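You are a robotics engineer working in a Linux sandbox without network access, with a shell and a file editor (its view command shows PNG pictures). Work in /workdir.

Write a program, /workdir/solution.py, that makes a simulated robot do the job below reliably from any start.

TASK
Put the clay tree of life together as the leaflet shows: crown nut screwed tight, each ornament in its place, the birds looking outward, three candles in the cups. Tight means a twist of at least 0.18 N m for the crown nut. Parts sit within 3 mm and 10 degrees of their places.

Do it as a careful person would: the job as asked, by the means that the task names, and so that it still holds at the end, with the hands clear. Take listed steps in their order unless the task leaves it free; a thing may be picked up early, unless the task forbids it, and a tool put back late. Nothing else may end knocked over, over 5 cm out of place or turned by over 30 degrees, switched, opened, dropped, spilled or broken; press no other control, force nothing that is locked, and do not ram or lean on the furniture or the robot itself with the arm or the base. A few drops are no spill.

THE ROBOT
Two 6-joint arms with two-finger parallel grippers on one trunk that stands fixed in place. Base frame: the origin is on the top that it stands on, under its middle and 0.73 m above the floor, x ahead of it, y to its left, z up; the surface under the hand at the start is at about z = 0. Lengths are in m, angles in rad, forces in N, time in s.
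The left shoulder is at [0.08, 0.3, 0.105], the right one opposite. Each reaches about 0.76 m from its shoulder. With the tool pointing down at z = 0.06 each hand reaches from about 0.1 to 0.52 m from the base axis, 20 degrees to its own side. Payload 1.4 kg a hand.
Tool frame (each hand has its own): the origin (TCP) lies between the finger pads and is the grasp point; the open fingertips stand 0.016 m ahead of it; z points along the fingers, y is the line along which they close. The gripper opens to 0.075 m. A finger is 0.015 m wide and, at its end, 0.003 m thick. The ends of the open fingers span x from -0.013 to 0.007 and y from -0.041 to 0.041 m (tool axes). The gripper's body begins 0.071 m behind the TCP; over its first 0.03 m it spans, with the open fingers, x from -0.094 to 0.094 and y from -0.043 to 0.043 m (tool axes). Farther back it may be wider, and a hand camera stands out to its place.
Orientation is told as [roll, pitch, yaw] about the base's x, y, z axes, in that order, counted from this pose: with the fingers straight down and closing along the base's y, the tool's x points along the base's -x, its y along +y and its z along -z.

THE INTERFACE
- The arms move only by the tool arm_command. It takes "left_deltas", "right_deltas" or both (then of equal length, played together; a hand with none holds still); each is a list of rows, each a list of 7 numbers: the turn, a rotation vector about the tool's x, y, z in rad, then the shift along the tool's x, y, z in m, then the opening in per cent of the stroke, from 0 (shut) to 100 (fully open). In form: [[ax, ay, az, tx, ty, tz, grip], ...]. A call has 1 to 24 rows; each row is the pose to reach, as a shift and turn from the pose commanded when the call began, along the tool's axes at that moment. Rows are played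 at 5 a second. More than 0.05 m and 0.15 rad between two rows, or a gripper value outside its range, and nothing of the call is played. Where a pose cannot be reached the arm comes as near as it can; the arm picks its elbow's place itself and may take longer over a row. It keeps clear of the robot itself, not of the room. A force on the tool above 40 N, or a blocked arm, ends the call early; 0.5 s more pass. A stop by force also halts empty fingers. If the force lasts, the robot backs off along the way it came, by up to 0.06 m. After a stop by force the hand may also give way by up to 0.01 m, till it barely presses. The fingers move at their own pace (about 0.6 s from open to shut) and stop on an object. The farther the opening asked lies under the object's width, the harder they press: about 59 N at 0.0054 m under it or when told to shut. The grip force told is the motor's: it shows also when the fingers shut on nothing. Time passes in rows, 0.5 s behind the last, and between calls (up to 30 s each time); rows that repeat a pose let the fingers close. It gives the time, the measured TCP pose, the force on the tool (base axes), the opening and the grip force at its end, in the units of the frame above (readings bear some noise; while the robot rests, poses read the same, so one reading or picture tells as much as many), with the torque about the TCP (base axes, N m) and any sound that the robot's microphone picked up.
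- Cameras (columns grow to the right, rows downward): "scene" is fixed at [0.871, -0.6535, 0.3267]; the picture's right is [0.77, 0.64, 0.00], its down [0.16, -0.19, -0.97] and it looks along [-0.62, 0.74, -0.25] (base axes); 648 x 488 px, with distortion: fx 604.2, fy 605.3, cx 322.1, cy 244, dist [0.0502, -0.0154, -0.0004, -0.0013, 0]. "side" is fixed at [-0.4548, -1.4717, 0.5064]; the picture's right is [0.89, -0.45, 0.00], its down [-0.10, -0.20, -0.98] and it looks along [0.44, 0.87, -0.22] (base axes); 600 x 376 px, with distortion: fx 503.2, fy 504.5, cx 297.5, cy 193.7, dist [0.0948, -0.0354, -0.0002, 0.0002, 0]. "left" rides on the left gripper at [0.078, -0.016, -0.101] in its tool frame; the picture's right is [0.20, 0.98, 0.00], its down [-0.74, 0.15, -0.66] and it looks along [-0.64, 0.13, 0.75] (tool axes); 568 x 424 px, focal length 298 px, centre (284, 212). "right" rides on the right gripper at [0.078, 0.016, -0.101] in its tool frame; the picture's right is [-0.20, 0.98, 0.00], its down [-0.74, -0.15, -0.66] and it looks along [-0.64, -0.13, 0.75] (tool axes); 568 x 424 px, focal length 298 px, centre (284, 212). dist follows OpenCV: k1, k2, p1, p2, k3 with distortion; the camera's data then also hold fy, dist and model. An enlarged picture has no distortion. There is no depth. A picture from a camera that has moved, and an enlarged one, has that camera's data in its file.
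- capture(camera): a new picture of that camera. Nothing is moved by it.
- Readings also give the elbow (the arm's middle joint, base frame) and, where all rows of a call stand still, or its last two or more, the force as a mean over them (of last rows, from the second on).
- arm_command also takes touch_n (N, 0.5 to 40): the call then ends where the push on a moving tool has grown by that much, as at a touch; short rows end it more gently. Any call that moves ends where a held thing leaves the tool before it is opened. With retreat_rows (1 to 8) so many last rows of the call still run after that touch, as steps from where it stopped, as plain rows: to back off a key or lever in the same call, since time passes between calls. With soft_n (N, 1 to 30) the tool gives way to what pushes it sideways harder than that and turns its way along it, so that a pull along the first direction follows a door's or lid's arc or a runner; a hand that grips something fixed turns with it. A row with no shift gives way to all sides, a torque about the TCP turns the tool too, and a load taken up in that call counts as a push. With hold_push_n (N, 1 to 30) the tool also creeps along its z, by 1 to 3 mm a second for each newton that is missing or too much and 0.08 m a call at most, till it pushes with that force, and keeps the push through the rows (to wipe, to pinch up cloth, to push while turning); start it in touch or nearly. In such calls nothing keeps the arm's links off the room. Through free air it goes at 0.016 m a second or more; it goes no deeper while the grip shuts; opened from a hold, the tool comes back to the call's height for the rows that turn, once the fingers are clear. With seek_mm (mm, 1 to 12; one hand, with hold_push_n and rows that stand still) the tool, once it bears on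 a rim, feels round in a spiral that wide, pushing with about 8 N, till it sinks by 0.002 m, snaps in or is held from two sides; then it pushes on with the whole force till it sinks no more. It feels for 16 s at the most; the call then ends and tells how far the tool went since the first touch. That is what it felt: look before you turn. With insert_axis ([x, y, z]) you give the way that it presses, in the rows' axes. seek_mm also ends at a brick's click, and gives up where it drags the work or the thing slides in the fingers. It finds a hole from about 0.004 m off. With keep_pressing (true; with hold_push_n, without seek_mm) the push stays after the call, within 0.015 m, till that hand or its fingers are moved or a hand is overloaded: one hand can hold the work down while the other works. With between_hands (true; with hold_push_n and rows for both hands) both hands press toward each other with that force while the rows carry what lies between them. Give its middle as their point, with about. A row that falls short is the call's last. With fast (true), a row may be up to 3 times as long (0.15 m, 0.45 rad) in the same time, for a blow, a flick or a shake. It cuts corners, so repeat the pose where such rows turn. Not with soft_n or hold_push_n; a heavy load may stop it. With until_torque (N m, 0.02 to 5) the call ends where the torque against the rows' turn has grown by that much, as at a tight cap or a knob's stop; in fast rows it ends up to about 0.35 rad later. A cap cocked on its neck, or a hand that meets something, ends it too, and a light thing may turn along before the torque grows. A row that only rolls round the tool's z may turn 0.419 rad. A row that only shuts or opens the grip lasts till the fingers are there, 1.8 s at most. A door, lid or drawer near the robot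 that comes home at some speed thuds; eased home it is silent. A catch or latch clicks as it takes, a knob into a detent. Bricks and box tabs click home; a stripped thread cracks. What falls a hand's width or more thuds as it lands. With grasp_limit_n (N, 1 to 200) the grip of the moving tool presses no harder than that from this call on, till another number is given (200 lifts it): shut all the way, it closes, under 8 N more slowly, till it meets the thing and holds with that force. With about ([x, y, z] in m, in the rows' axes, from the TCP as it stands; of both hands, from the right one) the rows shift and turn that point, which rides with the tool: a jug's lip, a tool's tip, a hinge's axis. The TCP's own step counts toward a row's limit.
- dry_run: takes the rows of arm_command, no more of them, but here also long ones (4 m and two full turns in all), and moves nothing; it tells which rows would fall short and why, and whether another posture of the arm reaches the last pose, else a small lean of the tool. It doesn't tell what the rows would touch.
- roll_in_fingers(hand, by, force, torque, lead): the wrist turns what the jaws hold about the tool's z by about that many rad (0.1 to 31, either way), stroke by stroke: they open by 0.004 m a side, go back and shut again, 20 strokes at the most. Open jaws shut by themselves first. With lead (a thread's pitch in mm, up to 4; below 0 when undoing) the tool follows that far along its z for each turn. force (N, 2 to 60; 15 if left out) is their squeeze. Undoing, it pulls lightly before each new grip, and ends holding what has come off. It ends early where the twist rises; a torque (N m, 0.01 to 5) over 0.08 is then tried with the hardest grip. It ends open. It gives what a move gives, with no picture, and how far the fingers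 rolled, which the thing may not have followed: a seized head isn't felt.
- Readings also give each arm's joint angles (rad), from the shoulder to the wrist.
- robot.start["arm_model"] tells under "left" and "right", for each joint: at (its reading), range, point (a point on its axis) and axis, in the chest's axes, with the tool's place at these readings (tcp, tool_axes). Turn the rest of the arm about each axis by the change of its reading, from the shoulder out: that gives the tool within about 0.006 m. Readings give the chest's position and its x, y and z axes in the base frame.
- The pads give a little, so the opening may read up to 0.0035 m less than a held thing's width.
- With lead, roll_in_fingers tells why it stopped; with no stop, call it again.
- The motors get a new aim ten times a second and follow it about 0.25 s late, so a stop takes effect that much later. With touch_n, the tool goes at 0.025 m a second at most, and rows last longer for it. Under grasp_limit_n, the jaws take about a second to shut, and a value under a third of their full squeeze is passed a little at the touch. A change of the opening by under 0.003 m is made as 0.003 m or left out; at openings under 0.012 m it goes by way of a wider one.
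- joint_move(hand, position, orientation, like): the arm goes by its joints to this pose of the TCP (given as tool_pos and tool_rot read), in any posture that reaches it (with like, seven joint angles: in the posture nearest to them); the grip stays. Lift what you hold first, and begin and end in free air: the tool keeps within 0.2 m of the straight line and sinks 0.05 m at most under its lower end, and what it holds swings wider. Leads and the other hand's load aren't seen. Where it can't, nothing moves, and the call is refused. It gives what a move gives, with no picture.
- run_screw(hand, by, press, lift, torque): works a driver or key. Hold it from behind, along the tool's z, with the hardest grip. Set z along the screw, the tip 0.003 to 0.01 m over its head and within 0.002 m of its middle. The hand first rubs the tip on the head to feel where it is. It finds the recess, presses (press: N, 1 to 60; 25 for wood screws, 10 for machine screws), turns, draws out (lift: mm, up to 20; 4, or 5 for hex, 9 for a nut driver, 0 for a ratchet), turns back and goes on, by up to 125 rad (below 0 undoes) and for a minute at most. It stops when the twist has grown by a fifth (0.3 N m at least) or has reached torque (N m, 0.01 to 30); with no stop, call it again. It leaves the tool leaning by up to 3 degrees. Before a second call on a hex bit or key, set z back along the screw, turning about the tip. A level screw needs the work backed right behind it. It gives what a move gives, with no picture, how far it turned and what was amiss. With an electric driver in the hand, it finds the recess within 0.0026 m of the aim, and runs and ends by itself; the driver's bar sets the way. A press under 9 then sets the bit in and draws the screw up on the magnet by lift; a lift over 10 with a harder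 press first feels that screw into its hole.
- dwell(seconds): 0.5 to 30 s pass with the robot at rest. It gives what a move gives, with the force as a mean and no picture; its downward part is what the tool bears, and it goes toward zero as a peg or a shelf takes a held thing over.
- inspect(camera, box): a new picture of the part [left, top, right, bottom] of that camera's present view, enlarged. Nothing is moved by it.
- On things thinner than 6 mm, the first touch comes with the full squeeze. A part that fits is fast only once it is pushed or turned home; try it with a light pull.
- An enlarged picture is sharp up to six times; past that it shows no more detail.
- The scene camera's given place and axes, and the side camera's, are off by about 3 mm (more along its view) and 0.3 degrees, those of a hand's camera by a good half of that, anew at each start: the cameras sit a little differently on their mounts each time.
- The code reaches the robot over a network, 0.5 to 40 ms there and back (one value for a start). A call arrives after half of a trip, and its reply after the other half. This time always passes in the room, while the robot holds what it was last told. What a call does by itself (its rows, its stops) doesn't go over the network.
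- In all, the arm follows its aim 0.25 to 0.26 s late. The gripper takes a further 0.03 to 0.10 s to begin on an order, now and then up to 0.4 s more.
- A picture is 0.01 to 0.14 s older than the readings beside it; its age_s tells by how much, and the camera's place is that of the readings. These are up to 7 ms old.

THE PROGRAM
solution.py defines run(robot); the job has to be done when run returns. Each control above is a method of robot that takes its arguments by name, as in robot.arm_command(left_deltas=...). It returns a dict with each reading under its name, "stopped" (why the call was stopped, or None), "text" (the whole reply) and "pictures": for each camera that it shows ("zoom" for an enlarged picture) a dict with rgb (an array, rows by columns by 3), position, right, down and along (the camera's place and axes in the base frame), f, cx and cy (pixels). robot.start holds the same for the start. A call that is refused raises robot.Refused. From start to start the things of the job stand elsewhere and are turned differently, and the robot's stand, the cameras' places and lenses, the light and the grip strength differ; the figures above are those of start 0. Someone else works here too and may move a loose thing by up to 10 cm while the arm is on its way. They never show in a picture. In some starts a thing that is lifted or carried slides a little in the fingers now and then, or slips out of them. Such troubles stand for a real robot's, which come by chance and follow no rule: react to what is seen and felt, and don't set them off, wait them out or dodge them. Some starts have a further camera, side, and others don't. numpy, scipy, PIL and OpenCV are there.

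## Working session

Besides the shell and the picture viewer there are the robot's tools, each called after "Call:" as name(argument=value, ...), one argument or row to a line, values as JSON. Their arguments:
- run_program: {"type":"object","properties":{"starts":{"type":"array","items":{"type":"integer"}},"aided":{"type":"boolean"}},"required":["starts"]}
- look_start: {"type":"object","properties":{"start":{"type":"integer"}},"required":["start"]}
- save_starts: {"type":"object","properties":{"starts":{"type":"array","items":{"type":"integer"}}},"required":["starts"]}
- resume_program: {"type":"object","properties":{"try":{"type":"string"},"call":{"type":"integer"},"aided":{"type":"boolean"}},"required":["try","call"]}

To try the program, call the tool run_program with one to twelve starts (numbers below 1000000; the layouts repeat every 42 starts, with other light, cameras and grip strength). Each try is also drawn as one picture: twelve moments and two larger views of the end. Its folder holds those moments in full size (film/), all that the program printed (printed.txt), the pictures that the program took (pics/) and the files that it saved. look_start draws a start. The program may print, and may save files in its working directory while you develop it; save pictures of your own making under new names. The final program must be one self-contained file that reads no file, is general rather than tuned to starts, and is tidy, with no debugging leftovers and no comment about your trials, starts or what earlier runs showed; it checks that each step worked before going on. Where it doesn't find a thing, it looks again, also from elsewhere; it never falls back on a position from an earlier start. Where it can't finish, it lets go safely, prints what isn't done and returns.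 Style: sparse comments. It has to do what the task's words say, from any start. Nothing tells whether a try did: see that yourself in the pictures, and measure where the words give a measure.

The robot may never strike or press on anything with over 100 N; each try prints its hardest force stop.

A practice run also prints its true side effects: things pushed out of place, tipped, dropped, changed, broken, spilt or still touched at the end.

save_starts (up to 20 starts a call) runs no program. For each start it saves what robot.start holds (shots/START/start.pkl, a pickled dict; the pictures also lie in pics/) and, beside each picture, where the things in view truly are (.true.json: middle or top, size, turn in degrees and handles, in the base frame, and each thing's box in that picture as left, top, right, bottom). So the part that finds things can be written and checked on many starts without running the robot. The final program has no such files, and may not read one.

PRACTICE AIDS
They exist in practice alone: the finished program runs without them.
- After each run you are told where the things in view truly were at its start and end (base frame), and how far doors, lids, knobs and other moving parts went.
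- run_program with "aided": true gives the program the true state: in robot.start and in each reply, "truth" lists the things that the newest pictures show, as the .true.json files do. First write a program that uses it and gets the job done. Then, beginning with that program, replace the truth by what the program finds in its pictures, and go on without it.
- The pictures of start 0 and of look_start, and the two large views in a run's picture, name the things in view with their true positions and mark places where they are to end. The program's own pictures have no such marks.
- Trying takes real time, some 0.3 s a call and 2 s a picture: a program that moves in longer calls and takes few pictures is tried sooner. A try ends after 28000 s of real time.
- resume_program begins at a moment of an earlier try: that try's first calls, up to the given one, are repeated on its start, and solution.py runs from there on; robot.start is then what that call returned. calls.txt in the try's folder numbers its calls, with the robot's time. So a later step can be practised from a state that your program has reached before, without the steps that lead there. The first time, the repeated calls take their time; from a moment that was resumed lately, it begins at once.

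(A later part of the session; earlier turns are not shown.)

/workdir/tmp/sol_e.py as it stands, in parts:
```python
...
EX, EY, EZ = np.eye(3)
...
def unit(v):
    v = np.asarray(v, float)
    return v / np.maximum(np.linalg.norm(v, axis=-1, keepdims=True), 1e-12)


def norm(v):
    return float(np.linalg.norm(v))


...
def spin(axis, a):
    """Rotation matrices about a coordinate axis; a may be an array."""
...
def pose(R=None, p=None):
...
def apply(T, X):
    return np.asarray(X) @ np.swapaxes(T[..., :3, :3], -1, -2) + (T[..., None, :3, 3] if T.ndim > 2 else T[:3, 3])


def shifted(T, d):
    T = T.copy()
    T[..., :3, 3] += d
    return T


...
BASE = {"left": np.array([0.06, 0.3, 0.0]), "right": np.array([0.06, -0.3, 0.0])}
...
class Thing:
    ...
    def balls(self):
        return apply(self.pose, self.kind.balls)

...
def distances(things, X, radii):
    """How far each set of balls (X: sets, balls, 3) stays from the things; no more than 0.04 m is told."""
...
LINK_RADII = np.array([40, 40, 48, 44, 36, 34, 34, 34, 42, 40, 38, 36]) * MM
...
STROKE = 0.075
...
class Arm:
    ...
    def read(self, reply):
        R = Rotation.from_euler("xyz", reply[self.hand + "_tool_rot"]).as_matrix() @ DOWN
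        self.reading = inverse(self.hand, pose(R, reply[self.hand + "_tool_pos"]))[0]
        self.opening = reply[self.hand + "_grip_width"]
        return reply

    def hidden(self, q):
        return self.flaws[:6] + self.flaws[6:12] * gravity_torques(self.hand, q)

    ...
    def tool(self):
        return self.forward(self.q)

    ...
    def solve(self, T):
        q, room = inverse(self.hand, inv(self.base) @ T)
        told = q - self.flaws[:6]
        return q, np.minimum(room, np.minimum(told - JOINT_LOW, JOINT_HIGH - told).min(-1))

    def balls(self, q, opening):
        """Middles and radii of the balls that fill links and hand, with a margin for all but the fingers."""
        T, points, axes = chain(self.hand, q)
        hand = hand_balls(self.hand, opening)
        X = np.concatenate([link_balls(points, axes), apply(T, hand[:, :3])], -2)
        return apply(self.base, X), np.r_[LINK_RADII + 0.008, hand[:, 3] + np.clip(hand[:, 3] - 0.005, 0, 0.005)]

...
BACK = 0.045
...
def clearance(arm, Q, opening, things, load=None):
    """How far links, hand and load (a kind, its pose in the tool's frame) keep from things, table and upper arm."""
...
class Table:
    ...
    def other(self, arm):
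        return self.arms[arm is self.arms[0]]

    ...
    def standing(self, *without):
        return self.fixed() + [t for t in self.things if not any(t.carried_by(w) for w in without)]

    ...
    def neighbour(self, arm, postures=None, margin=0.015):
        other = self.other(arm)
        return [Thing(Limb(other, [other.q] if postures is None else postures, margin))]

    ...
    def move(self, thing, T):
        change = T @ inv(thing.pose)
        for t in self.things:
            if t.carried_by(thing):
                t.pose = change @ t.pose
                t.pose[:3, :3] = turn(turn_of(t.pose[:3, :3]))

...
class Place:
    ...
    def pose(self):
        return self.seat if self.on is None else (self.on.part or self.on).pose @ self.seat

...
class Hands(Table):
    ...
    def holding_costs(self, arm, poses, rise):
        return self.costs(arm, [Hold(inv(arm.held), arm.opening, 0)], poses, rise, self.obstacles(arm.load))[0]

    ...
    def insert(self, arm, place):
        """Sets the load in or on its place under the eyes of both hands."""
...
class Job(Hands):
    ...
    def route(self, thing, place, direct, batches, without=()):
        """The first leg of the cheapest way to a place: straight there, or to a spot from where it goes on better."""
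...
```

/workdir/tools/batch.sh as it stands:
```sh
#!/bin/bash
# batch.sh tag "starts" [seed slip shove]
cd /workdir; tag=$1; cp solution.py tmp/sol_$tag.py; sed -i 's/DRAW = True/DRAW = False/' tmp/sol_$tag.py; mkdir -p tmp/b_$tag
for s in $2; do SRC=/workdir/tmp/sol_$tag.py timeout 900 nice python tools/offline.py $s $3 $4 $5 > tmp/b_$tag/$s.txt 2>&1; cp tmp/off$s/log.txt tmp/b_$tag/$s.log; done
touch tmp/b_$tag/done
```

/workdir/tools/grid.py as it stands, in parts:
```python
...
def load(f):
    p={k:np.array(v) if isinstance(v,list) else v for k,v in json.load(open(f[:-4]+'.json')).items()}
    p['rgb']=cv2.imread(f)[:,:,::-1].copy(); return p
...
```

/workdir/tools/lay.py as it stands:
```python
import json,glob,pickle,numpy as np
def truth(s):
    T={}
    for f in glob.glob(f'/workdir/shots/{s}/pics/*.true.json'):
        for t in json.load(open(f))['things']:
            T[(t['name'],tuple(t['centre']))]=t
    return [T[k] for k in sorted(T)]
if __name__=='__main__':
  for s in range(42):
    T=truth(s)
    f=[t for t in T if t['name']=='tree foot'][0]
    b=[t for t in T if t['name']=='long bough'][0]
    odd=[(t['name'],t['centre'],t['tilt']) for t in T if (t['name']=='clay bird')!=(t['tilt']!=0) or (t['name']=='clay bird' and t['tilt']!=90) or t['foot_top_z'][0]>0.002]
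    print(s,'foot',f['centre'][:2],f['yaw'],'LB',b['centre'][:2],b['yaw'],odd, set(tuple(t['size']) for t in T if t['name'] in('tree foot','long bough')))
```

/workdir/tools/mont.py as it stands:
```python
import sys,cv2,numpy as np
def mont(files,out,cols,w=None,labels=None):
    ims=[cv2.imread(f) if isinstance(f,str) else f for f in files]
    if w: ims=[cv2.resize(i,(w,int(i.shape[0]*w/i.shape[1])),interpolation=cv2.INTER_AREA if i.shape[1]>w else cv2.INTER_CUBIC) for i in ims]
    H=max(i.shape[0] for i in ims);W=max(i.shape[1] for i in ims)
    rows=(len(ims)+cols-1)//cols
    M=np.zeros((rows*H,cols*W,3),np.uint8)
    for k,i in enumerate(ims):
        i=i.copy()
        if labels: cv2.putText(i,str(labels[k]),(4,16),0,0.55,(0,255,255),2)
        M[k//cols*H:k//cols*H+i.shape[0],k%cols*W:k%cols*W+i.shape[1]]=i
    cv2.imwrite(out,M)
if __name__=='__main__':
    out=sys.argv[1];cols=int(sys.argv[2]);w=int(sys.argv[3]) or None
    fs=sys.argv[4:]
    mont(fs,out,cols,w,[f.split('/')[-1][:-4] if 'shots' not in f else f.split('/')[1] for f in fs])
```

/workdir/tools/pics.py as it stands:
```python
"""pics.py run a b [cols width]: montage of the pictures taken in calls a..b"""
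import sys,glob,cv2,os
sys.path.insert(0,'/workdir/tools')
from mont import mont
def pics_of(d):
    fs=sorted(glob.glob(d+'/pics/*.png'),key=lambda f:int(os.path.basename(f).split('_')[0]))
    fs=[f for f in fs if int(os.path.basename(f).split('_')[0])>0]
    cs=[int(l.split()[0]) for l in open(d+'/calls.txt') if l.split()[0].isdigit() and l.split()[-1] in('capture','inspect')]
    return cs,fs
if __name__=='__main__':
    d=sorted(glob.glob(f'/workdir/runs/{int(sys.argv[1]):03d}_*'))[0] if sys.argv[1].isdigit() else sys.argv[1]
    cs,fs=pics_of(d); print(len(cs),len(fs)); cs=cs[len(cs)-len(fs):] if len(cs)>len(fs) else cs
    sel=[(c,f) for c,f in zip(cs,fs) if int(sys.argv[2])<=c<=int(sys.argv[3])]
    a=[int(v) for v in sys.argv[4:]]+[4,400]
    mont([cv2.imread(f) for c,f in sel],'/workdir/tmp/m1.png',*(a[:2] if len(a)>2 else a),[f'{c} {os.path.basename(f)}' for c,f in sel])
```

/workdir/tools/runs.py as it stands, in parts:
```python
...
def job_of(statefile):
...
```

View /workdir/start0/pics/000_side.png

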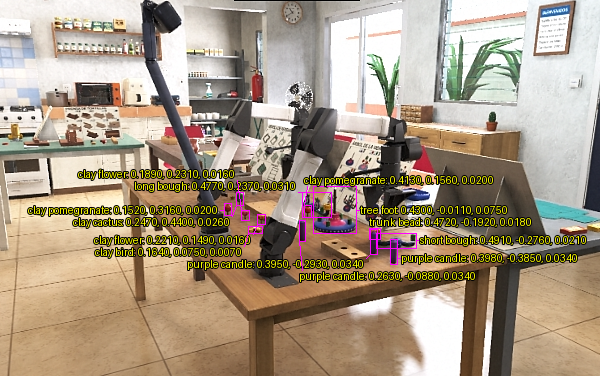

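```bash
cd /workdir; sed -n '/^SCREW/,/^FILL/p' runs/029_start55/log.txt | grep -v "follow_crown\|anchored" | awk '/swivel/{s=$0;next} /dots/{print s, $0; s=""; next} {if(s)print s; s=""; print}' | sed 's/  */ /g' | cut -c1-170 | head -150
```

```text
SCREW crown nut [call 483 t 665 real 812]
 stroke right w 30.0 tilt 60 by -115
 locate crown nut 1 0.76 deg [0.7 0.3 0. ] mm [ 2.2 -2.1 1.5] d202 c486
 locate crown nut 2 0.64 deg [ 0.5 -0.1 -0. ] mm [-1.1 -0.9 0.7] d203 c489
 locate crown nut 2 0.49 deg [-0.9 -0.5 -0. ] mm [-1.8 2.8 -0.7] d204 c492
 post 1 [ 51.3 -118.3 4.7] own [ 51.3 -118.3 4.7] [call 494 t 680 real 826]
 thread_left crown nut 1 0.72 deg [0.4 0.2 0. ] mm [ 0.6 0.5 -1.5] d206 c495
 thread left 5.71 [call 495 t 680 real 827]
 pinch 30.0 -> 29.2 10.1
 swivel -115 off [-0.6 2.2 -0. ] F [1.0, -0.9, 0.2] T [-0.18, -0.01, 0.05] z 165.4
 thread_left crown nut 1 0.61 deg [0.5 0.4 0. ] mm [ 0.7 0.3 -0.3] d208 c501
 thread left 5.4 [call 501 t 694 real 856]
 pinch 30.0 -> 29.6 7.0
 swivel -115 off [2.7 1.7 2.3] F [1.6, -2.0, 0.8] T [-0.05, 0.01, 0.03] z 167.4
 thread_left crown nut 1 0.68 deg [0.5 0.2 0. ] mm [ 0.7 0.2 -0.2] d210 c507
 thread left 5.22 [call 507 t 709 real 891]
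 pinch 30.0 -> 29.2 6.6
 swivel -115 off [0.5 0.1 0.7] F [0.7, -1.9, -0.1] T [-0.08, 0.06, 0.02] z 165.7
 thread_left crown nut 1 0.66 deg [0.6 0.2 0. ] mm [ 0.7 0.2 -0.3] d212 c513
 thread left 4.91 [call 513 t 723 real 922]
 pinch 30.0 -> 29.6 6.7
 swivel -115 off [2.8 1.3 1.6] F [3.2, -1.2, 0.2] T [0.01, 0.02, 0.06] z 166.2
 thread_left crown nut 1 0.68 deg [0.5 0.3 0. ] mm [ 0.7 0.3 -0.3] d214 c519
 thread left 4.62 [call 519 t 737 real 954]
 pinch 30.0 -> 29.6 6.4
 swivel -115 off [0. 0.7 2. ] F [-0.1, -1.5, -0.6] T [-0.05, 0.05, 0.07] z 166.4
 thread_left crown nut 1 0.7 deg [0.5 0.3 0. ] mm [ 0.7 0.3 -0.3] d216 c525
 thread left 4.31 [call 525 t 751 real 991]
 pinch 30.0 -> 29.6 5.4
 swivel -115 off [-0.6 0.8 0.4] F [0.6, -3.8, -0.5] T [-0.08, 0.01, 0.07] z 164.5
 thread_left crown nut 1 0.7 deg [0.3 0.1 0. ] mm [ 0.7 0.4 -0.3] d218 c531
 thread left 3.98 [call 531 t 764 real 1023]
 pinch 30.0 -> 29.6 7.2
 swivel -115 off [2.3 1.3 0.3] F [1.8, -2.0, -1.1] T [-0.06, 0.01, 0.05] z 164.0
 thread_left crown nut 1 0.61 deg [ 0.2 -0. 0. ] mm [ 0.9 0.2 -0.3] d220 c537
 thread left 3.73 [call 537 t 779 real 1056]
 pinch 30.0 -> 29.2 6.9
 swivel -115 off [-0.8 -1.3 -1.7] F [-0.5, -3.1, -0.8] T [-0.11, -0.03, 0.05] z 161.8
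 thread_left crown nut 1 0.65 deg [0.4 0.2 0. ] mm [ 0.8 0.3 -0.3] d222 c543
 thread left 3.44 [call 543 t 793 real 1087]
 pinch 30.0 -> 29.6 6.7
 swivel -115 off [3.3 1.2 2. ] F [3.4, -1.8, 1.0] T [-0.03, 0.0, 0.06] z 165.1
 thread_left crown nut 1 0.65 deg [0.5 0.2 0. ] mm [ 1.1 0.1 -0.2] d224 c549
 thread left 3.23 [call 549 t 807 real 1119]
 pinch 30.0 -> 28.9 11.5
 swivel -115 off [2.2 1.9 1.6] F [2.1, -0.6, 0.6] T [-0.19, 0.08, 0.09] z 164.6
 thread_left crown nut 1 0.63 deg [0.5 0.2 0. ] mm [ 0.7 0.6 -0.3] d226 c555
 thread left 2.88 [call 555 t 821 real 1148]
 pinch 30.0 -> 29.6 7.4
 swivel -115 off [1.2 0.9 1.6] F [0.3, -2.8, 1.0] T [-0.02, -0.02, 0.02] z 164.3
 thread_left crown nut 1 0.62 deg [0.6 0.2 0. ] mm [ 0.9 0.3 -0.3] d228 c561
 thread left 2.57 [call 561 t 835 real 1180]
 pinch 30.0 -> 29.6 7.2
 swivel -115 off [-0.4 0.3 -1.1] F [1.2, -3.4, 0.7] T [-0.04, 0.02, 0.07] z 161.2
 thread_left crown nut 1 0.66 deg [0.4 0.1 0. ] mm [ 0.8 0.4 -0.3] d230 c567
 thread left 2.31 [call 567 t 849 real 1212]
 pinch 30.0 -> 29.6 6.5
 swivel -115 off [2.3 1.1 1.7] F [-0.4, -2.7, 0.3] T [-0.02, 0.02, 0.06] z 163.8
 thread_left crown nut 1 0.63 deg [0.1 0.1 0. ] mm [ 1. 0.2 -0.3] d232 c573
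 thread left 1.97 [call 573 t 863 real 1243]
 pinch 30.0 -> 29.2 6.6
 swivel -115 off [-0.4 0.6 1.4] F [-0.1, -3.2, -0.3] T [-0.06, 0.03, 0.07] z 163.1
 thread_left crown nut 1 0.62 deg [0.5 0.1 0. ] mm [ 0.9 0.4 -0.2] d234 c579
 thread left 1.74 [call 579 t 877 real 1275]
 pinch 30.0 -> 29.6 6.5
 swivel -115 off [-0.6 0.4 0.7] F [1.0, 0.8, 0.1] T [-0.09, 0.02, 0.05] z 162.2
 thread_left crown nut 1 0.68 deg [0.2 0.2 0. ] mm [ 0.9 0.3 -0.4] d236 c585
 thread left 1.38 [call 585 t 891 real 1303]
 pinch 30.0 -> 29.6 7.1
 swivel -115 off [ 1.8 0.8 -0.1] F [1.1, -3.3, 0.6] T [-0.06, 0.01, 0.09] z 161.0
 thread_left crown nut 1 0.62 deg [0.7 0.1 0. ] mm [ 0.8 0.3 -0.2] d238 c591
 thread left 1.2 [call 591 t 905 real 1334]
 pinch 30.0 -> 29.6 6.5
 swivel -115 off [-0.6 0.1 1.8] F [0.6, -2.9, 0.2] T [-0.08, 0.04, 0.05] z 162.7
 thread_left crown nut 1 0.61 deg [0.4 0.1 0. ] mm [ 0.9 0.2 -0.4] d240 c597
 thread left 0.84 [call 597 t 919 real 1363]
 pinch 30.0 -> 28.9 56.2
 dots 0.133 -5.1 tree -92.4 [292.3 171. ]
 swivel -12 off [-2. 1. 5.6] F [2.1, -2.6, 4.7] T [0.2, -0.08, 0.06] z 163.2 dots 0.132 -14.9 tree -92.1 [289.7 171. ]
 swivel -23 off [-2.2 0.9 5.2] F [0.0, -4.4, 5.1] T [0.17, -0.02, 0.03] z 162.8 dots 0.118 10.6 tree -92.3 [289.4 170.9]
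 swivel -34 off [-1.8 0.7 5. ] F [-0.2, -3.9, 6.4] T [0.05, -0.23, 0.06] z 162.6 dots 0.116 -0.4 tree -93.1 [289.2 170. ]
 swivel -46 off [-2.6 2.7 5. ] F [-1.4, -3.0, 5.9] T [-0.08, -0.18, 0.07] z 162.6 dots 0.099 -7.6 tree -96.2 [288.2 172.4]
 swivel -58 off [-1.8 2.7 5. ] F [-3.0, -3.7, 3.4] T [0.0, -0.14, 0.08] z 162.6 dots 0.104 17.6 tree -96.8 [289.1 173.1]
 swivel -69 off [-2.4 4.4 4.4] F [-4.5, -4.5, 4.1] T [-0.23, -0.07, 0.08] z 162.0 dots 0.108 8.0 tree -98.4 [288.5 175. ]
 swivel -80 off [-2.4 4.5 4.4] F [-4.2, -3.4, 3.7] T [-0.29, -0.11, 0.06] z 162.0 dots 0.1 -3.6 tree -98.7 [288.7 175.1]
 swivel -92 off [-2.5 5.1 4.7] F [-3.4, -1.2, 3.6] T [-0.36, -0.16, 0.04] z 162.3 dots 0.086 -15.6 tree -99.0 [288.5 176.3]
 swivel -104 off [-2. 5.3 4.8] F [-4.5, -1.5, 3.3] T [-0.32, -0.21, 0.07] z 162.4 dots 0.103 9.0 tree -99.6 [288.8 176.5]
 swivel -115 off [-2.1 5.7 4.8] F [-3.1, 0.9, 4.8] T [-0.51, 0.0, 0.06] z 162.4 dots 0.11 -4.3 tree -98.3 [289.3 177.1]
 thread_left crown nut 1 0.54 deg [0.5 0.3 0. ] mm [ 0.9 -0. -0.1] d253 c624
 thread left 0.75 [call 624 t 948 real 1465]
 pinch 30.0 -> 28.6 55.8
 dots 0.12 -16.7 tree -98.2 [286.6 179.4]
 swivel -12 off [-1.5 -0.1 6.2] F [2.4, -3.9, 4.3] T [0.08, 0.08, -0.01] z 163.7 dots 0.113 8.9 tree -98.2 [286.2 178.4]
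 swivel -23 off [-1.6 0.1 6. ] F [-0.2, -5.3, 5.5] T [0.06, -0.05, 0.02] z 163.5 dots 0.099 -1.2 tree -98.3 [285.9 177.8]
 swivel -34 off [-2.1 0.8 5.7] F [-0.7, -6.3, 7.4] T [-0.01, -0.13, 0.02] z 163.2 dots 0.098 -10.9 tree -99.7 [285.2 178.4]
 swivel -46 off [-3.4 2.8 5.9] F [-2.5, -4.8, 5.6] T [0.02, -0.1, 0.06] z 163.4 dots 0.099 -17.3 tree -103.7 [284. 180.3]
 swivel -58 off [-2.7 2.6 5.9] F [-3.5, -2.7, 2.9] T [0.1, -0.16, 0.05] z 163.4 dots 0.1 8.0 tree -104.0 [284.8 180.9]
 swivel -69 off [-3.7 4.4 5.5] F [-4.7, -4.2, 3.4] T [-0.15, -0.11, 0.09] z 163.0 dots 0.102 -1.5 tree -105.7 [284. 183.5]
 swivel -80 off [-3.9 6. 5.6] F [-3.5, -1.4, 2.1] T [-0.25, -0.16, 0.06] z 163.1 dots 0.099 -11.0 tree -107.0 [283.9 185.1]
 swivel -92 off [-3.7 6.5 5.7] F [-3.2, -1.0, 2.1] T [-0.25, -0.27, 0.05] z 163.2 dots 0.09 13.4 tree -107.5 [284. 185.5]
 swivel -104 off [-3.2 7.9 6.3] F [-2.9, 0.2, 2.5] T [-0.32, -0.26, 0.08] z 163.8 dots 0.101 3.5 tree -108.8 [284.6 187. ]
 swivel -115 off [-0.3 8.4 6.8] F [-1.0, 1.6, 3.0] T [-0.44, 0.02, 0.06] z 164.3 dots 0.101 -5.4 tree -111.4 [288.2 188.1]
 thread_left crown nut 1 0.5 deg [0.9 0.4 0. ] mm [ 1.2 -0.5 0. ] d266 c651
 thread left 0.79 [call 651 t 976 real 1567]
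 pinch 30.0 -> 28.6 55.9
 dots 0.132 6.2 tree -108.0 [282.5 190.3]
 swivel -12 off [-1.8 -0.7 4.6] F [1.4, -4.2, 5.0] T [0.13, 0.08, 0.05] z 162.1 dots 0.124 -4.8 tree -107.9 [281.6 189.9]
 swivel -23 off [-1.6 -0.8 4.6] F [0.7, -5.8, 5.6] T [0.18, 0.0, 0.03] z 162.2 dots 0.124 -14.1 tree -107.7 [281.7 188.8]
 swivel -34 off [-2. -0.5 4.4] F [-1.0, -6.0, 5.4] T [0.08, -0.05, 0.05] z 161.9 dots 0.101 10.4 tree -108.5 [281.5 188.5]
 swivel -46 off [-2.2 0.9 4.4] F [-1.3, -4.3, 4.8] T [0.12, -0.09, 0.03] z 162.0 dots 0.105 0.7 tree -109.4 [281.3 190.5]
 swivel -58 off [-1.7 0.4 4.1] F [-1.3, -2.4, 5.5] T [-0.09, -0.05, 0.04] z 161.6 dots 0.089 -9.6 tree -109.7 [281.6 190. ]
 swivel -69 off [-1.2 1. 3.9] F [-3.8, -5.6, 2.4] T [0.14, -0.21, 0.08] z 161.4 dots 0.1 15.5 tree -111.0 [282.6 191.3]
 swivel -80 off [-1.2 1.1 4.1] F [-3.0, -4.4, 3.2] T [-0.18, -0.05, 0.05] z 161.6 dots 0.093 3.9 tree -111.2 [283.4 191.8]
 swivel -92 off [-1.7 2. 4.4] F [-3.0, -2.2, 3.4] T [-0.27, 0.01, 0.07] z 161.9 dots 0.084 -7.3 tree -112.0 [282.7 192.4]
 swivel -104 off [-1.6 2.7 4.4] F [-3.6, -2.7, 1.8] T [-0.1, -0.36, 0.06] z 161.9 dots 0.102 17.5 tree -112.3 [282.8 192.7]
 swivel -115 off [-1.3 3.4 4.5] F [-2.9, -1.3, 2.7] T [-0.39, -0.04, 0.06] z 162.1 dots 0.113 6.7 tree -112.1 [283.8 193.6]
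 thread_left crown nut 1 0.52 deg [0.2 0.8 0. ] mm [ 1.4 -0.8 -0.6] d279 c678
 thread left 0.19 [call 678 t 1006 real 1666]
 pinch 30.0 -> 28.6 56.3
 dots 0.124 -9.4 tree -111.4 [280.7 196. ]
 swivel -12 off [-2. -0.3 5.3] F [0.9, -5.5, 6.7] T [0.15, -0.18, -0.02] z 162.2 dots 0.119 16.1 tree -111.5 [280.3 195.6]
 swivel -23 off [-2.3 -0.2 5.1] F [-1.2, -6.0, 6.1] T [0.06, -0.19, -0.01] z 162.0 dots 0.106 5.8 tree -111.6 [279.9 195. ]
 swivel -34 off [-4.4 1.4 4.9] F [-1.8, -3.9, 5.3] T [0.02, -0.28, 0.02] z 161.8 dots 0.107 -0.9 tree -115.1 [277.7 196.5]
 swivel -46 off [-3.7 1.9 4.9] F [-2.9, -5.8, 3.8] T [0.08, -0.17, 0.06] z 161.8 dots 0.097 -12.0 tree -116.5 [277.8 195.9]
 swivel -58 off [-4. 3.5 5.1] F [-2.4, -2.6, 0.8] T [0.06, -0.28, 0.09] z 162.0 dots 0.103 16.2 tree -118.6 [278.3 198.8]
 swivel -69 off [-4.3 4.5 4.4] F [-2.8, -3.7, 4.1] T [-0.16, -0.21, 0.07] z 161.4 dots 0.1 6.8 tree -119.6 [277.4 199.3]
 swivel -80 off [-4.3 5.7 4.7] F [-5.7, -3.3, 2.3] T [-0.09, -0.27, 0.05] z 161.7 dots 0.098 -4.2 tree -120.5 [278.1 201.3]
 swivel -92 off [-4.3 6.4 4.8] F [-3.6, -1.6, 3.2] T [-0.37, -0.28, 0.04] z 161.7 dots 0.091 -14.0 tree -121.2 [279. 202.4]
 swivel -104 off [-3.5 8.6 5. ] F [-2.7, 1.8, 3.5] T [-0.49, -0.16, 0.04] z 161.9 dots 0.104 11.2 tree -122.9 [280.3 204.5]
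 swivel -115 off [-0.1 8.3 6.1] F [-0.9, 1.2, 3.5] T [-0.45, -0.09, 0.07] z 163.1 dots 0.1 2.8 tree -125.5 [283.1 204.9]
 thread_left crown nut 1 0.47 deg [0.7 0.4 0. ] mm [ 1.1 -1.1 0. ] d292 c705
 thread left 0.2 [call 705 t 1035 real 1773]
 pinch 30.0 -> 28.9 55.9
 dots 0.119 2.8 tree -122.3 [277.3 204.5]
 swivel -12 off [-1.9 -1. 5.2] F [1.0, -3.3, 5.3] T [-0.09, -0.08, 0.06] z 162.1 dots 0.121 -9.5 tree -121.9 [277. 203.7]
 swivel -23 off [-2.4 -0.7 4.8] F [0.4, -5.5, 7.0] T [0.09, -0.05, 0.04] z 161.8 dots 0.105 15.2 tree -122.1 [276.9 203.6]
 swivel -34 off [-3.4 1.2 4.5] F [-1.2, -5.8, 5.9] T [-0.15, -0.08, 0.07] z 161.4 dots 0.109 7.2 tree -124.4 [275.4 205. ]
 swivel -46 off [-3.8 2.1 4.9] F [-2.9, -5.3, 4.5] T [0.09, -0.1, 0.05] z 161.8 dots 0.101 -2.9 tree -126.2 [274.9 205.2]
 swivel -58 off [-3.3 2.4 5.1] F [-3.4, -3.2, 2.4] T [0.14, -0.24, 0.05] z 162.0 dots 0.099 -12.3 tree -127.6 [275.2 206. ]
 swivel -69 off [-3.3 3.2 3.9] F [-2.2, -3.5, 4.8] T [-0.33, 0.06, 0.05] z 160.8 dots 0.102 13.0 tree -128.6 [275.3 206.3]
 swivel -80 off [-3.5 4.4 4.5] F [-3.9, -2.7, 2.8] T [-0.41, -0.14, 0.04] z 161.5 dots 0.087 4.0 tree -129.9 [274.7 208.4]
 swivel -92 off [-3.2 5.4 4.8] F [-4.5, -1.4, 1.7] T [-0.3, -0.32, 0.08] z 161.8 dots 0.091 -7.9 tree -130.4 [276.3 209.9]
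 swivel -104 off [-3.4 5.8 4.9] F [-3.8, 0.1, 4.0] T [-0.37, -0.15, 0.06] z 161.9 dots 0.112 16.4 tree -130.6 [276.5 210.4]
 swivel -115 off [-1.3 6.1 5.8] F [-0.9, -0.3, 2.8] T [-0.56, 0.07, 0.07] z 162.7 dots 0.107 6.6 tree -132.6 [278.5 210.9]
 thread_left crown nut 1 0.58 deg [1.1 0.8 0. ] mm [ 1. -0.6 0.1] d305 c732
 thread left 0.3 [call 732 t 1064 real 1872]
 pinch 30.0 -> 28.9 56.4
 dots 0.135 -3.7 tree -132.1 [275.8 213.9]
 swivel -12 off [-1.9 -0.1 5.8] F [1.2, -4.8, 7.4] T [0.05, -0.23, -0.03] z 162.9 dots 0.132 -14.5 tree -132.1 [275.4 213.8]
 swivel -23 off [-3.2 1.1 5.5] F [0.0, -6.0, 6.6] T [0.04, -0.22, 0.02] z 162.5 dots 0.121 11.4 tree -133.8 [274.2 214.8]
```

```bash
cd /workdir; for f in tmp/b_e/*.log runs/02[4-9]*/log.txt; do echo -n "$f: post1 $(grep -c 'post 1' $f) post2 $(grep -c 'post 2' $f) "; grep "  stand " $f | tail -1 | sed 's/  */ /g' | tr '\n' ' '; echo; done; python - <<'E'
import pickle
R=pickle.load(open('/workdir/tmp/racks.pkl','rb')); L=pickle.load(open('/workdir/tmp/leaflets.pkl','rb'))
import sys; sys.path.insert(0,'/workdir/tools')
from lay import truth
for s in range(42):
    f=[t for t in truth(s) if t['name']=='tree foot'][0]
    print(s,'foot',f['centre'][:2],f['yaw'],{k:v[:2].round(2).tolist() for k,v in R[s].items()}, L[s][0][:2].round(2) if s in L else None)
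E
```

```text
tmp/b_e/0.log: post1 0 post2 16  stand [426.7 -19.3 -0. ] -96 -> [372. -60. -0.] -105 
tmp/b_e/1.log: post1 2 post2 14  stand [289.2 -59.1 -0. ] -158 -> [252. -36. -0.] -105 
tmp/b_e/10.log: post1 0 post2 16  stand [344.9 6.3 0. ] -124 -> [324. -12. -0.] -90 
tmp/b_e/11.log: post1 0 post2 17  stand [317.4 -69.7 0. ] -20 -> [300. -36. -0.] -120 
tmp/b_e/12.log: post1 0 post2 18  stand [342.6 34.6 0. ] -112 -> [342.6 34.6 0. ] -112 
tmp/b_e/13.log: post1 9 post2 4  stand [ 350.2 -341.6 -0. ] -103 -> [288. 168. -0.] -90 
tmp/b_e/14.log: post1 1 post2 6  stand [303.8 55.5 -0. ] -92 -> [303.8 55.5 -0. ] -92 
tmp/b_e/15.log: post1 0 post2 16  stand [331.1 72. 0. ] -167 -> [288. 36. -0.] -90 
tmp/b_e/16.log: post1 4 post2 13  stand [154.1 -66.6 0. ] -89 -> [276. 0. -0.] -90 
tmp/b_e/17.log: post1 1 post2 15  stand [ 331.8 -204.6 -0. ] -82 -> [ 288. -144. -0.] -90 
tmp/b_e/18.log: post1 3 post2 14  stand [269.7 -27.9 0. ] -86 -> [264. -48. -0.] -90 
tmp/b_e/19.log: post1 6 post2 11  stand [309.2 -91.9 -0. ] -98 -> [309.2 -91.9 -0. ] -98 
tmp/b_e/2.log: post1 0 post2 17  stand [333. 141. -0.] -76 -> [300. 24. -0.] -90 
tmp/b_e/25.log: post1 1 post2 15  stand [ 330.2 -172.5 0. ] -99 -> [ 264. -132. -0.] -90 
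tmp/b_e/3.log: post1 3 post2 14  stand [288.1 -88.7 0. ] -84 -> [288.1 -88.7 0. ] -84 
tmp/b_e/4.log: post1 0 post2 16  stand [284.7 -34.8 -0. ] -89 -> [284.7 -34.8 -0. ] -89 
tmp/b_e/5.log: post1 1 post2 15  stand [ 254.9 -238.4 -0. ] -141 -> [ 288. -144. -0.] -90 
tmp/b_e/6.log: post1 0 post2 16  stand [242.7 -16.4 -0. ] 167 -> [264. 0. -0.] -90 
tmp/b_e/7.log: post1 0 post2 5  stand [331. -69.1 -0. ] -80 -> [331. -69.1 -0. ] -80 
tmp/b_e/9.log: post1 1 post2 17  stand [226.2 16.7 0. ] -174 -> [252. 12. -0.] -90 
runs/024_start35/log.txt: post1 0 post2 13  stand [306.4 34.8 0. ] -88 -> [306.4 34.8 0. ] -88 
runs/025_start35/log.txt: post1 0 post2 1 
runs/026_start35/log.txt: post1 0 post2 6 
runs/027_start75/log.txt: post1 0 post2 16  stand [329.5 30.8 0. ] -1 -> [288. 0. -0.] -105 
runs/028_start66/log.txt: post1 0 post2 18  stand [193.4 -54.8 -0. ] -161 -> [276. 0. -0.] -90 
runs/028_start76/log.txt: post1 0 post2 4  stand [171.8 -23.2 0. ] -46 -> [252. 0. -0.] -90 
runs/029_start44/log.txt: post1 0 post2 16  stand [273.2 74.1 -0. ] -78 -> [312. 12. -0.] -90 
runs/029_start55/log.txt: post1 7 post2 10  stand [ 329.2 -341.7 -0. ] -103 -> [288. 168. -0.] -90 
runs/029_start76/log.txt: post1 1 post2 6  stand [171.6 -23.5 -0. ] -46 -> [252. 12. -0.] -90 
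0 foot [0.43, -0.011] 84.0 {'pin rack': [0.3, 0.27], 'candle rack': [0.31, -0.27]} [0.62 0.18]
1 foot [0.292, -0.06] 22.0 {'pin rack': [0.31, 0.17], 'candle rack': [0.32, -0.36]} [ 0.54 -0.08]
2 foot [0.324, 0.071] -80.0 {'pin rack': [0.32, 0.34], 'candle rack': [0.31, -0.16]} [0.54 0.13]
3 foot [0.329, -0.035] -88.0 {'pin rack': [0.31, 0.21], 'candle rack': [0.32, -0.32]} [ 0.54 -0.03]
4 foot [0.28, -0.037] -89.0 {'pin rack': [0.26, 0.21], 'candle rack': [0.27, -0.32]} [ 0.5  -0.04]
5 foot [0.308, -0.194] -139.0 {'pin rack': [0.3, 0.07], 'candle rack': [0.31, -0.46]} [ 0.54 -0.22]
6 foot [0.197, -0.045] -173.0 {'pin rack': [0.25, 0.21], 'candle rack': [0.26, -0.32]} [ 0.49 -0.02]
7 foot [0.331, -0.076] -80.0 {'pin rack': [0.3, 0.15], 'candle rack': [0.32, -0.39]} [ 0.55 -0.06]
8 foot [0.206, 0.0] -70.0 {'pin rack': [0.3, 0.26], 'candle rack': [0.3, -0.26]} [0.52 0.07]
9 foot [0.295, 0.053] 17.0 {'pin rack': [0.24, 0.31], 'candle rack': [0.25, -0.21]} [0.47 0.04]
10 foot [0.384, -0.007] 17.0 {'pin rack': [0.3, 0.27], 'candle rack': [0.32, -0.26]} [0.53 0.05]
11 foot [0.31, -0.065] -2.0 {'pin rack': [0.3, 0.17], 'candle rack': [0.31, -0.36]} [ 0.54 -0.12]
12 foot [0.329, 0.024] -86.0 {'pin rack': [0.3, 0.26], 'candle rack': [0.3, -0.27]} [0.54 0.03]
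13 foot [0.341, -0.344] -103.0 {'pin rack': [0.31, -0.04], 'candle rack': [0.31, -0.57]} [0.45 0.15]
14 foot [0.304, 0.052] -92.0 {'pin rack': [0.32, 0.27], 'candle rack': [0.3, -0.26]} [0.53 0.03]
15 foot [0.325, 0.073] -167.0 {'pin rack': [0.31, 0.37], 'candle rack': [0.31, -0.16]} [0.54 0.13]
16 foot [0.151, -0.065] 92.0 {'pin rack': [0.26, 0.26], 'candle rack': [0.26, -0.26]} [0.49 0.02]
17 foot [0.337, -0.204] -82.0 {'pin rack': [0.3, 0.06], 'candle rack': [0.32, -0.48]} [ 0.54 -0.2 ]
18 foot [0.273, -0.025] -86.0 {'pin rack': [0.26, 0.21], 'candle rack': [0.26, -0.32]} [ 0.49 -0.04]
19 foot [0.308, -0.092] -98.0 {'pin rack': [0.32, 0.16], 'candle rack': [0.32, -0.37]} [ 0.53 -0.1 ]
20 foot [0.205, 0.049] -121.0 {'pin rack': [0.3, 0.36], 'candle rack': [0.3, -0.17]} [0.54 0.14]
21 foot [0.295, -0.389] 50.0 {'pin rack': [0.3, -0.15], 'candle rack': [0.31, -0.66]} [ 0.53 -0.36]
22 foot [0.252, -0.098] 91.0 {'pin rack': [0.31, 0.17], 'candle rack': [0.32, -0.36]} [ 0.54 -0.09]
23 foot [0.311, -0.156] -81.0 {'pin rack': [0.3, 0.07], 'candle rack': [0.3, -0.46]} [ 0.53 -0.17]
24 foot [0.186, -0.05] 19.0 {'pin rack': [0.3, 0.27], 'candle rack': [0.3, -0.26]} [0.53 0.01]
25 foot [0.335, -0.175] -100.0 {'pin rack': [0.25, 0.12], 'candle rack': [0.26, -0.42]} [ 0.46 -0.18]
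26 foot [0.332, 0.04] 10.0 {'pin rack': [0.3, 0.27], 'candle rack': [0.3, -0.26]} [0.54 0.04]
27 foot [0.43, -0.186] -89.0 {'pin rack': [0.3, 0.06], 'candle rack': [0.31, -0.48]} [ 0.54 -0.27]
28 foot [0.406, 0.073] -10.0 {'pin rack': [0.3, 0.36], 'candle rack': [0.3, -0.17]} [0.52 0.17]
29 foot [0.285, 0.038] -102.0 {'pin rack': [0.3, 0.27], 'candle rack': [0.31, -0.26]} [ 0.54 -0.01]
30 foot [0.302, -0.083] -98.0 {'pin rack': [0.31, 0.2], 'candle rack': [0.32, -0.36]} [ 0.54 -0.05]
31 foot [0.332, -0.125] -25.0 {'pin rack': [0.31, 0.16], 'candle rack': [0.32, -0.37]} [ 0.55 -0.09]
32 foot [0.276, -0.126] -87.0 {'pin rack': [0.25, 0.12], 'candle rack': [0.26, -0.4]} [ 0.48 -0.19]
33 foot [0.329, 0.032] 179.0 {'pin rack': [0.3, 0.27], 'candle rack': [0.32, -0.26]} [ 0.54 -0.03]
34 foot [0.174, -0.022] -45.0 {'pin rack': [0.2, 0.21], 'candle rack': [0.21, -0.32]} [ 0.45 -0.1 ]
35 foot [0.307, 0.025] -89.0 {'pin rack': [0.3, 0.26], 'candle rack': [0.32, -0.26]} [0.53 0.04]
36 foot [0.418, 0.113] -163.0 {'pin rack': [0.3, 0.37], 'candle rack': [0.3, -0.16]} [0.53 0.06]
37 foot [0.307, -0.191] -88.0 {'pin rack': [0.31, 0.07], 'candle rack': [0.31, -0.46]} [ 0.54 -0.19]
38 foot [0.301, -0.07] -118.0 {'pin rack': [0.3, 0.17], 'candle rack': [0.31, -0.36]} [ 0.54 -0.17]
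39 foot [0.249, 0.088] -78.0 {'pin rack': [0.3, 0.37], 'candle rack': [0.31, -0.17]} [0.54 0.11]
40 foot [0.33, -0.08] -90.0 {'pin rack': [0.3, 0.17], 'candle rack': [0.3, -0.36]} [ 0.53 -0.08]
41 foot [0.311, 0.019] 2.0 {'pin rack': [0.32, 0.26], 'candle rack': [0.32, -0.26]} [ 0.54 -0.06]
```

```bash
cd /workdir; for s in 16 19 3 18; do echo == $s; grep -B5 "post 1" tmp/b_e/$s.log | grep "post\|TROUBLE\|insert\|stroke" | cut -c1-190; done; grep -B5 "post 1" runs/029_start76/log.txt | cut -c1-200; pkill -f batch.sh; pkill -f offline.py
```

```text
== 16
    insert [call 217 t 282 real 43]
    post 1 [ 59.8  76.3 132.1] own [ 59.8  76.3 132.1] [call 219 t 288 real 46]
    insert [call 405 t 531 real 73]
    post 1 [-32.  124.1  72. ] own [-32.  124.1  72. ] [call 406 t 534 real 74]
    stroke left w 30.0 tilt 50 by -125
    post 1 [-129.5   -5.6   24.6] own [-129.5   -5.6   24.6] [call 514 t 649 real 87]
    insert [call 841 t 1105 real 124]
  !! TROUBLE NoWay no free way for the arm ['insert', 'post', '<genexpr>', 'visit', 'travel'] [call 842 t 1109 real 128]
    post 1 [-42.1 113.4 113.4] own [-42.1 113.4 113.4] [call 842 t 1109 real 128]
== 19
    insert [call 166 t 213 real 43]
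    post 1 [-130.9  -11.7   76.5] own [-130.9  -11.7   76.5] [call 167 t 217 real 44]
    insert [call 330 t 387 real 68]
    post 1 [ 28.3 125.4  73.1] own [ 28.3 125.4  73.1] [call 331 t 392 real 68]
    insert [call 405 t 467 real 75]
    post 1 [-66.6 113.   47.9] own [-66.6 113.   47.9] [call 406 t 469 real 76]
    stroke left w 30.0 tilt 60 by -120
    post 1 [-129.9   -5.9    2.1] own [-129.9   -5.9    2.1] [call 422 t 482 real 79]
    insert [call 604 t 750 real 94]
    post 1 [-126.6   29.5   24. ] own [-126.6   29.5   24. ] [call 605 t 754 real 95]
    insert [call 688 t 834 real 104]
    post 1 [-60.4 114.   90.9] own [-60.4 114.   90.9] [call 689 t 836 real 104]
== 3
    insert [call 357 t 438 real 72]
    post 1 [-42.3 111.9  95.9] own [-42.3 111.9  95.9] [call 358 t 442 real 72]
    stroke left w 30.0 tilt 60 by -125
    post 1 [-125.1  -29.9    3.8] own [-125.1  -29.9    3.8] [call 475 t 565 real 90]
    stroke left w 30.0 tilt 60 by -125
    post 1 [-126.3  -24.8    4.1] own [-126.3  -24.8    4.1] [call 643 t 828 real 110]
== 18
    insert [call 175 t 212 real 27]
    post 1 [ 37.6  89.2 134.2] own [ 37.6  89.2 134.2] [call 177 t 219 real 28]
    insert [call 337 t 414 real 46]
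    post 1 [-43.7 102.1 116.4] own [-43.7 102.1 116.4] [call 339 t 420 real 46]
    insert [call 929 t 1167 real 107]
    post 1 [-45.8 129.2  52.2] own [-45.8 129.2  52.2] [call 930 t 1171 real 107]
       fit_load orange flower 1 0.49 deg [-1.2  1.  -0. ] mm [-0.4  0.6  0.1] d189 c429
    insert [call 429 t 596 real 711]
  !! TROUBLE NoWay no free way for the arm ['insert', 'post', '<genexpr>', 'visit', 'travel'] [call 430 t 600 real 721]
  !! TROUBLE NoWay no free way for the arm ['insert', 'post', '<genexpr>', 'visit', 'travel'] [call 430 t 600 real 728]
  !! TROUBLE NoWay no free way for the arm ['insert', 'post', '<genexpr>', 'visit', 'travel'] [call 430 t 600 real 733]
    post 1 [-47.  101.4 112.9] own [-47.  101.4 112.9] [call 430 t 600 real 733]
```

```bash
cd /workdir; ls runs/029_start76/state* | tr '\n' ' '; sed -n '/^FILL orange flower/,/post 1/p' runs/029_start76/log.txt | cut -c1-200 | tail -22; ls tmp/off19 | grep state | tr '\n' ' '
```

```text
runs/029_start76/state_0002_begin_foot.pkl runs/029_start76/state_0130_fill_foot.pkl runs/029_start76/state_0130_stand_foot_foot.pkl runs/029_start76/state_0148_stand_foot_foot.pkl runs/029_start76/state_0167_fill_front_left_pomegranate.pkl runs/029_start76/state_0216_fill_front_right_pomegranate.pkl runs/029_start76/state_0249_fill_back_left_cactus.pkl runs/029_start76/state_0278_fill_back_right_cactus.pkl runs/029_start76/state_0310_fill_long_bough.pkl runs/029_start76/state_0327_recover_long_bough.pkl runs/029_start76/state_0343_fill_long_bough.pkl runs/029_start76/state_0386_fill_pink_flower.pkl runs/029_start76/state_0417_fill_orange_flower.pkl runs/029_start76/state_0455_fill_bead.pkl runs/029_start76/state_0457_recover_bead.pkl runs/029_start76/state_0473_fill_bead.pkl runs/029_start76/state_0473_recover_bead.pkl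 runs/029_start76/state_0490_fill_bead.pkl runs/029_start76/state_0490_recover_bead.pkl runs/029_start76/state_0503_fill_bead.pkl runs/029_start76/state_0503_recover_bead.pkl runs/029_start76/state_0516_fill_bead.pkl runs/029_start76/state_0516_recover_bead.pkl runs/029_start76/state_0531_fill_bead.pkl runs/029_start76/state_0531_recover_bead.pkl runs/029_start76/state_0546_fill_bead.pkl runs/029_start76/state_0546_recover_bead.pkl runs/029_start76/state_0567_fill_bead.pkl runs/029_start76/state_0567_recover_bead.pkl runs/029_start76/state_0582_fill_bead.pkl runs/029_start76/state_0582_recover_bead.pkl runs/029_start76/state_0595_fill_bead.pkl runs/029_start76/state_0595_recover_bead.pkl runs/029_start76/state_0610_fill_bead.pkl runs/029_start76/state_0610_recover_bead.pkl runs/029_start76/state_0625_fill_bead.pkl runs/029_start76/state_0625_recover_bead.pkl runs/029_start76/state_0640_fill_bead.pkl runs/029_start76/state_0641_end.pkl FILL orange flower [call 417 t 581 real 697]
  carry orange flower [314.2 270.9  17.7] tilt 0 left cost 0.88 w 29.500000000000004 in part 20 on table 20 -> orange flower [249.9 -75.6  69. ] [call 417 t 581 real 697]
       locate orange flower 1 0.51 deg [-0.4 -0.1 -0. ] mm [-0.1  0.7  1.1] d186 c420
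       locate orange flower 2 0.69 deg [ 0.  -0.2  0. ] mm [ 0.1 -0.5  0.2] d187 c423
       locate orange flower 2 0.75 deg [0.2 0.1 0. ] mm [-0.2 -0.2 -0.1] d188 c426
    pinch 29.5 -> 29.8 23.2
    bear 25.0 off [ 0.2 -0.   0.4] tilt 0.4 F [0.4, 0.2, -1.3] w 29.8
       fit_load orange flower 1 0.49 deg [-1.2  1.  -0. ] mm [-0.4  0.6  0.1] d189 c429
    insert [call 429 t 596 real 711]
  !! TROUBLE NoWay no free way for the arm ['insert', 'post', '<genexpr>', 'visit', 'travel'] [call 430 t 600 real 721]
  !! TROUBLE NoWay no free way for the arm ['insert', 'post', '<genexpr>', 'visit', 'travel'] [call 430 t 600 real 728]
  !! TROUBLE NoWay no free way for the arm ['insert', 'post', '<genexpr>', 'visit', 'travel'] [call 430 t 600 real 733]
    post 1 [-47.  101.4 112.9] own [-47.  101.4 112.9] [call 430 t 600 real 733]
state_0002_begin_foot.pkl state_0114_fill_front_left_pomegranate.pkl state_0114_stand_foot_foot.pkl state_0156_fill_front_right_pomegranate.pkl state_0177_fill_back_left_cactus.pkl state_0202_fill_back_right_cactus.pkl state_0230_fill_long_bough.pkl state_0252_fill_long_bough.pkl state_0278_fill_pink_flower.pkl state_0304_fill_orange_flower.pkl state_0307_recover_orange_flower.pkl state_0321_fill_orange_flower.pkl state_0341_fill_bead.pkl state_0368_fill_short_bough.pkl state_0395_fill_crown_nut.pkl state_0416_screw_crown_nut.pkl state_0567_fill_teal_bird.pkl state_0593_fill_yellow_bird.pkl state_0615_straighten_yellow_bird.pkl state_0627_fill_top_candle.pkl state_0652_fill_left_candle.pkl state_0678_fill_right_candle.pkl state_0700_review_foot.pkl state_0703_end.pkl 
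```

```bash
cd /workdir; cat > tmp/t2.py <<'E'
exec(open('tools/dev.py').read()); exec(open('tools/runs.py').read())
np.set_printoptions(precision=3)
import time
def dbg(self, arm, target, near, far, without=(), steep=(25, 90), beside=None, count=4000):
    rng, out = self.rng, target - BASE[arm.hand]
    slope = np.arcsin(rng.uniform(*np.sin(np.radians(steep)), count))
    R = spin(2, rng.normal(np.arctan2(out[1], out[0]), 1.2, count)) @ spin(1, np.pi / 2 + slope)
    R = R @ spin(2, rng.normal(np.pi / 2, 1.0, count))
    eyes = target - R[..., 2] * rng.uniform(near, far, (count, 1))
    Q, room = arm.solve(pose(R @ spin(0, -rng.uniform(0.2, 0.35, count)), eyes) @ inv(arm.lens))
    print('ik',(room>0.1).sum(),end=' ')
    Q, eyes = Q[room > 0.1][:count // 8], eyes[room > 0.1][:count // 8]
    rays = unit(eyes - target)
    sight = target + rays[:, None] * np.geomspace(0.012, 0.85 * np.linalg.norm(eyes - target, axis=1), 24).T[..., None]
    links = arm.balls(Q, STROKE)[0][:, :len(LINK_RADII) - 3]
    a = np.linalg.norm(sight[:, :, None] - links[:, None], axis=-1).min((1, 2)) > 0.07
    b = distances(self.standing(*without), sight, 0.0) > 0.005
    b2 = distances(self.neighbour(arm, beside[:1], -0.004), sight, 0.0) > 0.005
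    c = clearance(arm, Q, STROKE, self.standing()) > 0.025
    c1 = clearance(arm, Q, STROKE, [self.unseen]) > 0.025
    c2 = clearance(arm, Q, STROKE, self.neighbour(arm, beside)) > 0.025
    print('links',a.sum(),'sight',b.sum(),'sight arm',b2.sum(),'clear',c.sum(),'unseen',c1.sum(),'nb',c2.sum(),'all',(a&b&b2&c&c1&c2).sum(), 'without nb',(a&b&b2&c&c1).sum())
def trial(f,name,armk=None):
    job=job_of(f); place=job.named[name]
    for a in job.arms: a.reading=a.home-a.hidden(a.home); a.opening=a.grip=STROKE
    parts=[t for t in job.things if t.kind is place.kind and t.host is None]
    leg=min((job.route(t,place,True,0) for t in parts),key=lambda l:l.cost); arm=leg.arm
    arm.load=leg.thing; arm.held=inv(leg.grasp); arm.opening=leg.width
    ways,extra=place.ways(); cost=job.holding_costs(arm,ways,place.rise)+extra; way=ways[np.argmin(cost)]
    q=arm.solve(shifted(way,place.rise*EZ)@inv(arm.held))[0]; arm.reading=q-arm.hidden(q); job.move(leg.thing,arm.tool@arm.held)
    seated, backed = arm.solve(way @ inv(arm.held) @ pose(np.array([np.eye(3)] * 2), [0 * EZ, -BACK * EZ]))[0]
    P=[arm.q,(arm.q+seated)/2,seated,backed]; pt=apply(place.pose,(place.depth+0.002)*EZ); eye=job.other(arm)
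    print(name,arm.hand,leg.cost,pt,'q',arm.q)
    for far,steep in ((0.45,(8,40)),(0.65,(5,70))): dbg(job,eye,pt,0.17,far,[leg.thing],steep,P,6000)
    return job,arm,eye,pt,P,leg
if __name__=='__main__':
  for f,n in (('tmp/off19/state_0156_fill_front_right_pomegranate.pkl','front right pomegranate'),('tmp/off19/state_0321_fill_orange_flower.pkl','orange flower'),('tmp/off19/state_0395_fill_crown_nut.pkl','crown nut'),('tmp/off19/state_0593_fill_yellow_bird.pkl','yellow bird'),('tmp/off19/state_0678_fill_right_candle.pkl','right candle'),('runs/029_start76/state_0417_fill_orange_flower.pkl','orange flower')):
    trial(f,n)
E
python tmp/t2.py
```

```text
front right pomegranate left 2.1545787375961174 [ 0.236 -0.153  0.039] q [-1.373  0.694  1.085  1.132  0.665  1.207]
ik 544 links 544 sight 522 sight arm 481 clear 44 unseen 493 nb 0 all 0 without nb 33
ik 423 links 423 sight 415 sight arm 342 clear 74 unseen 397 nb 0 all 0 without nb 49
orange flower left 1.6922245648470677 [ 0.239 -0.221  0.086] q [-1.159  0.802  0.76   1.031 -0.457 -0.626]
ik 135 links 135 sight 95 sight arm 135 clear 1 unseen 113 nb 0 all 0 without nb 1
ik 111 links 111 sight 90 sight arm 109 clear 6 unseen 98 nb 0 all 0 without nb 5
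crown nut left 1.1355909263079376 [ 0.29  -0.147  0.151] q [-1.105  0.276  1.446  0.547 -0.021 -0.018]
ik 525 links 525 sight 523 sight arm 525 clear 138 unseen 521 nb 2 all 0 without nb 137
ik 230 links 230 sight 226 sight arm 223 clear 60 unseen 230 nb 3 all 0 without nb 56
yellow bird left 3.149603469027399 [ 0.246 -0.174  0.156] q [-1.385  0.052  2.135 -0.446  0.751  0.893]
ik 120 links 120 sight 120 sight arm 118 clear 6 unseen 116 nb 1 all 0 without nb 5
ik 57 links 57 sight 57 sight arm 56 clear 1 unseen 56 nb 2 all 0 without nb 1
right candle left 1.1474595784936032 [ 0.174 -0.217  0.106] q [-1.423  0.6    0.961  0.921  0.25   0.308]
ik 1 links 1 sight 0 sight arm 1 clear 0 unseen 0 nb 0 all 0 without nb 0
ik 0 links 0 sight 0 sight arm 0 clear 0 unseen 0 nb 0 all 0 without nb 0
orange flower left 0.876098958962601 [ 0.25  -0.076  0.086] q [-1.084  0.441  1.278  1.09  -0.093 -0.206]
ik 1166 links 750 sight 581 sight arm 750 clear 181 unseen 731 nb 35 all 5 without nb 118
ik 576 links 576 sight 485 sight arm 556 clear 196 unseen 567 nb 23 all 5 without nb 149
```

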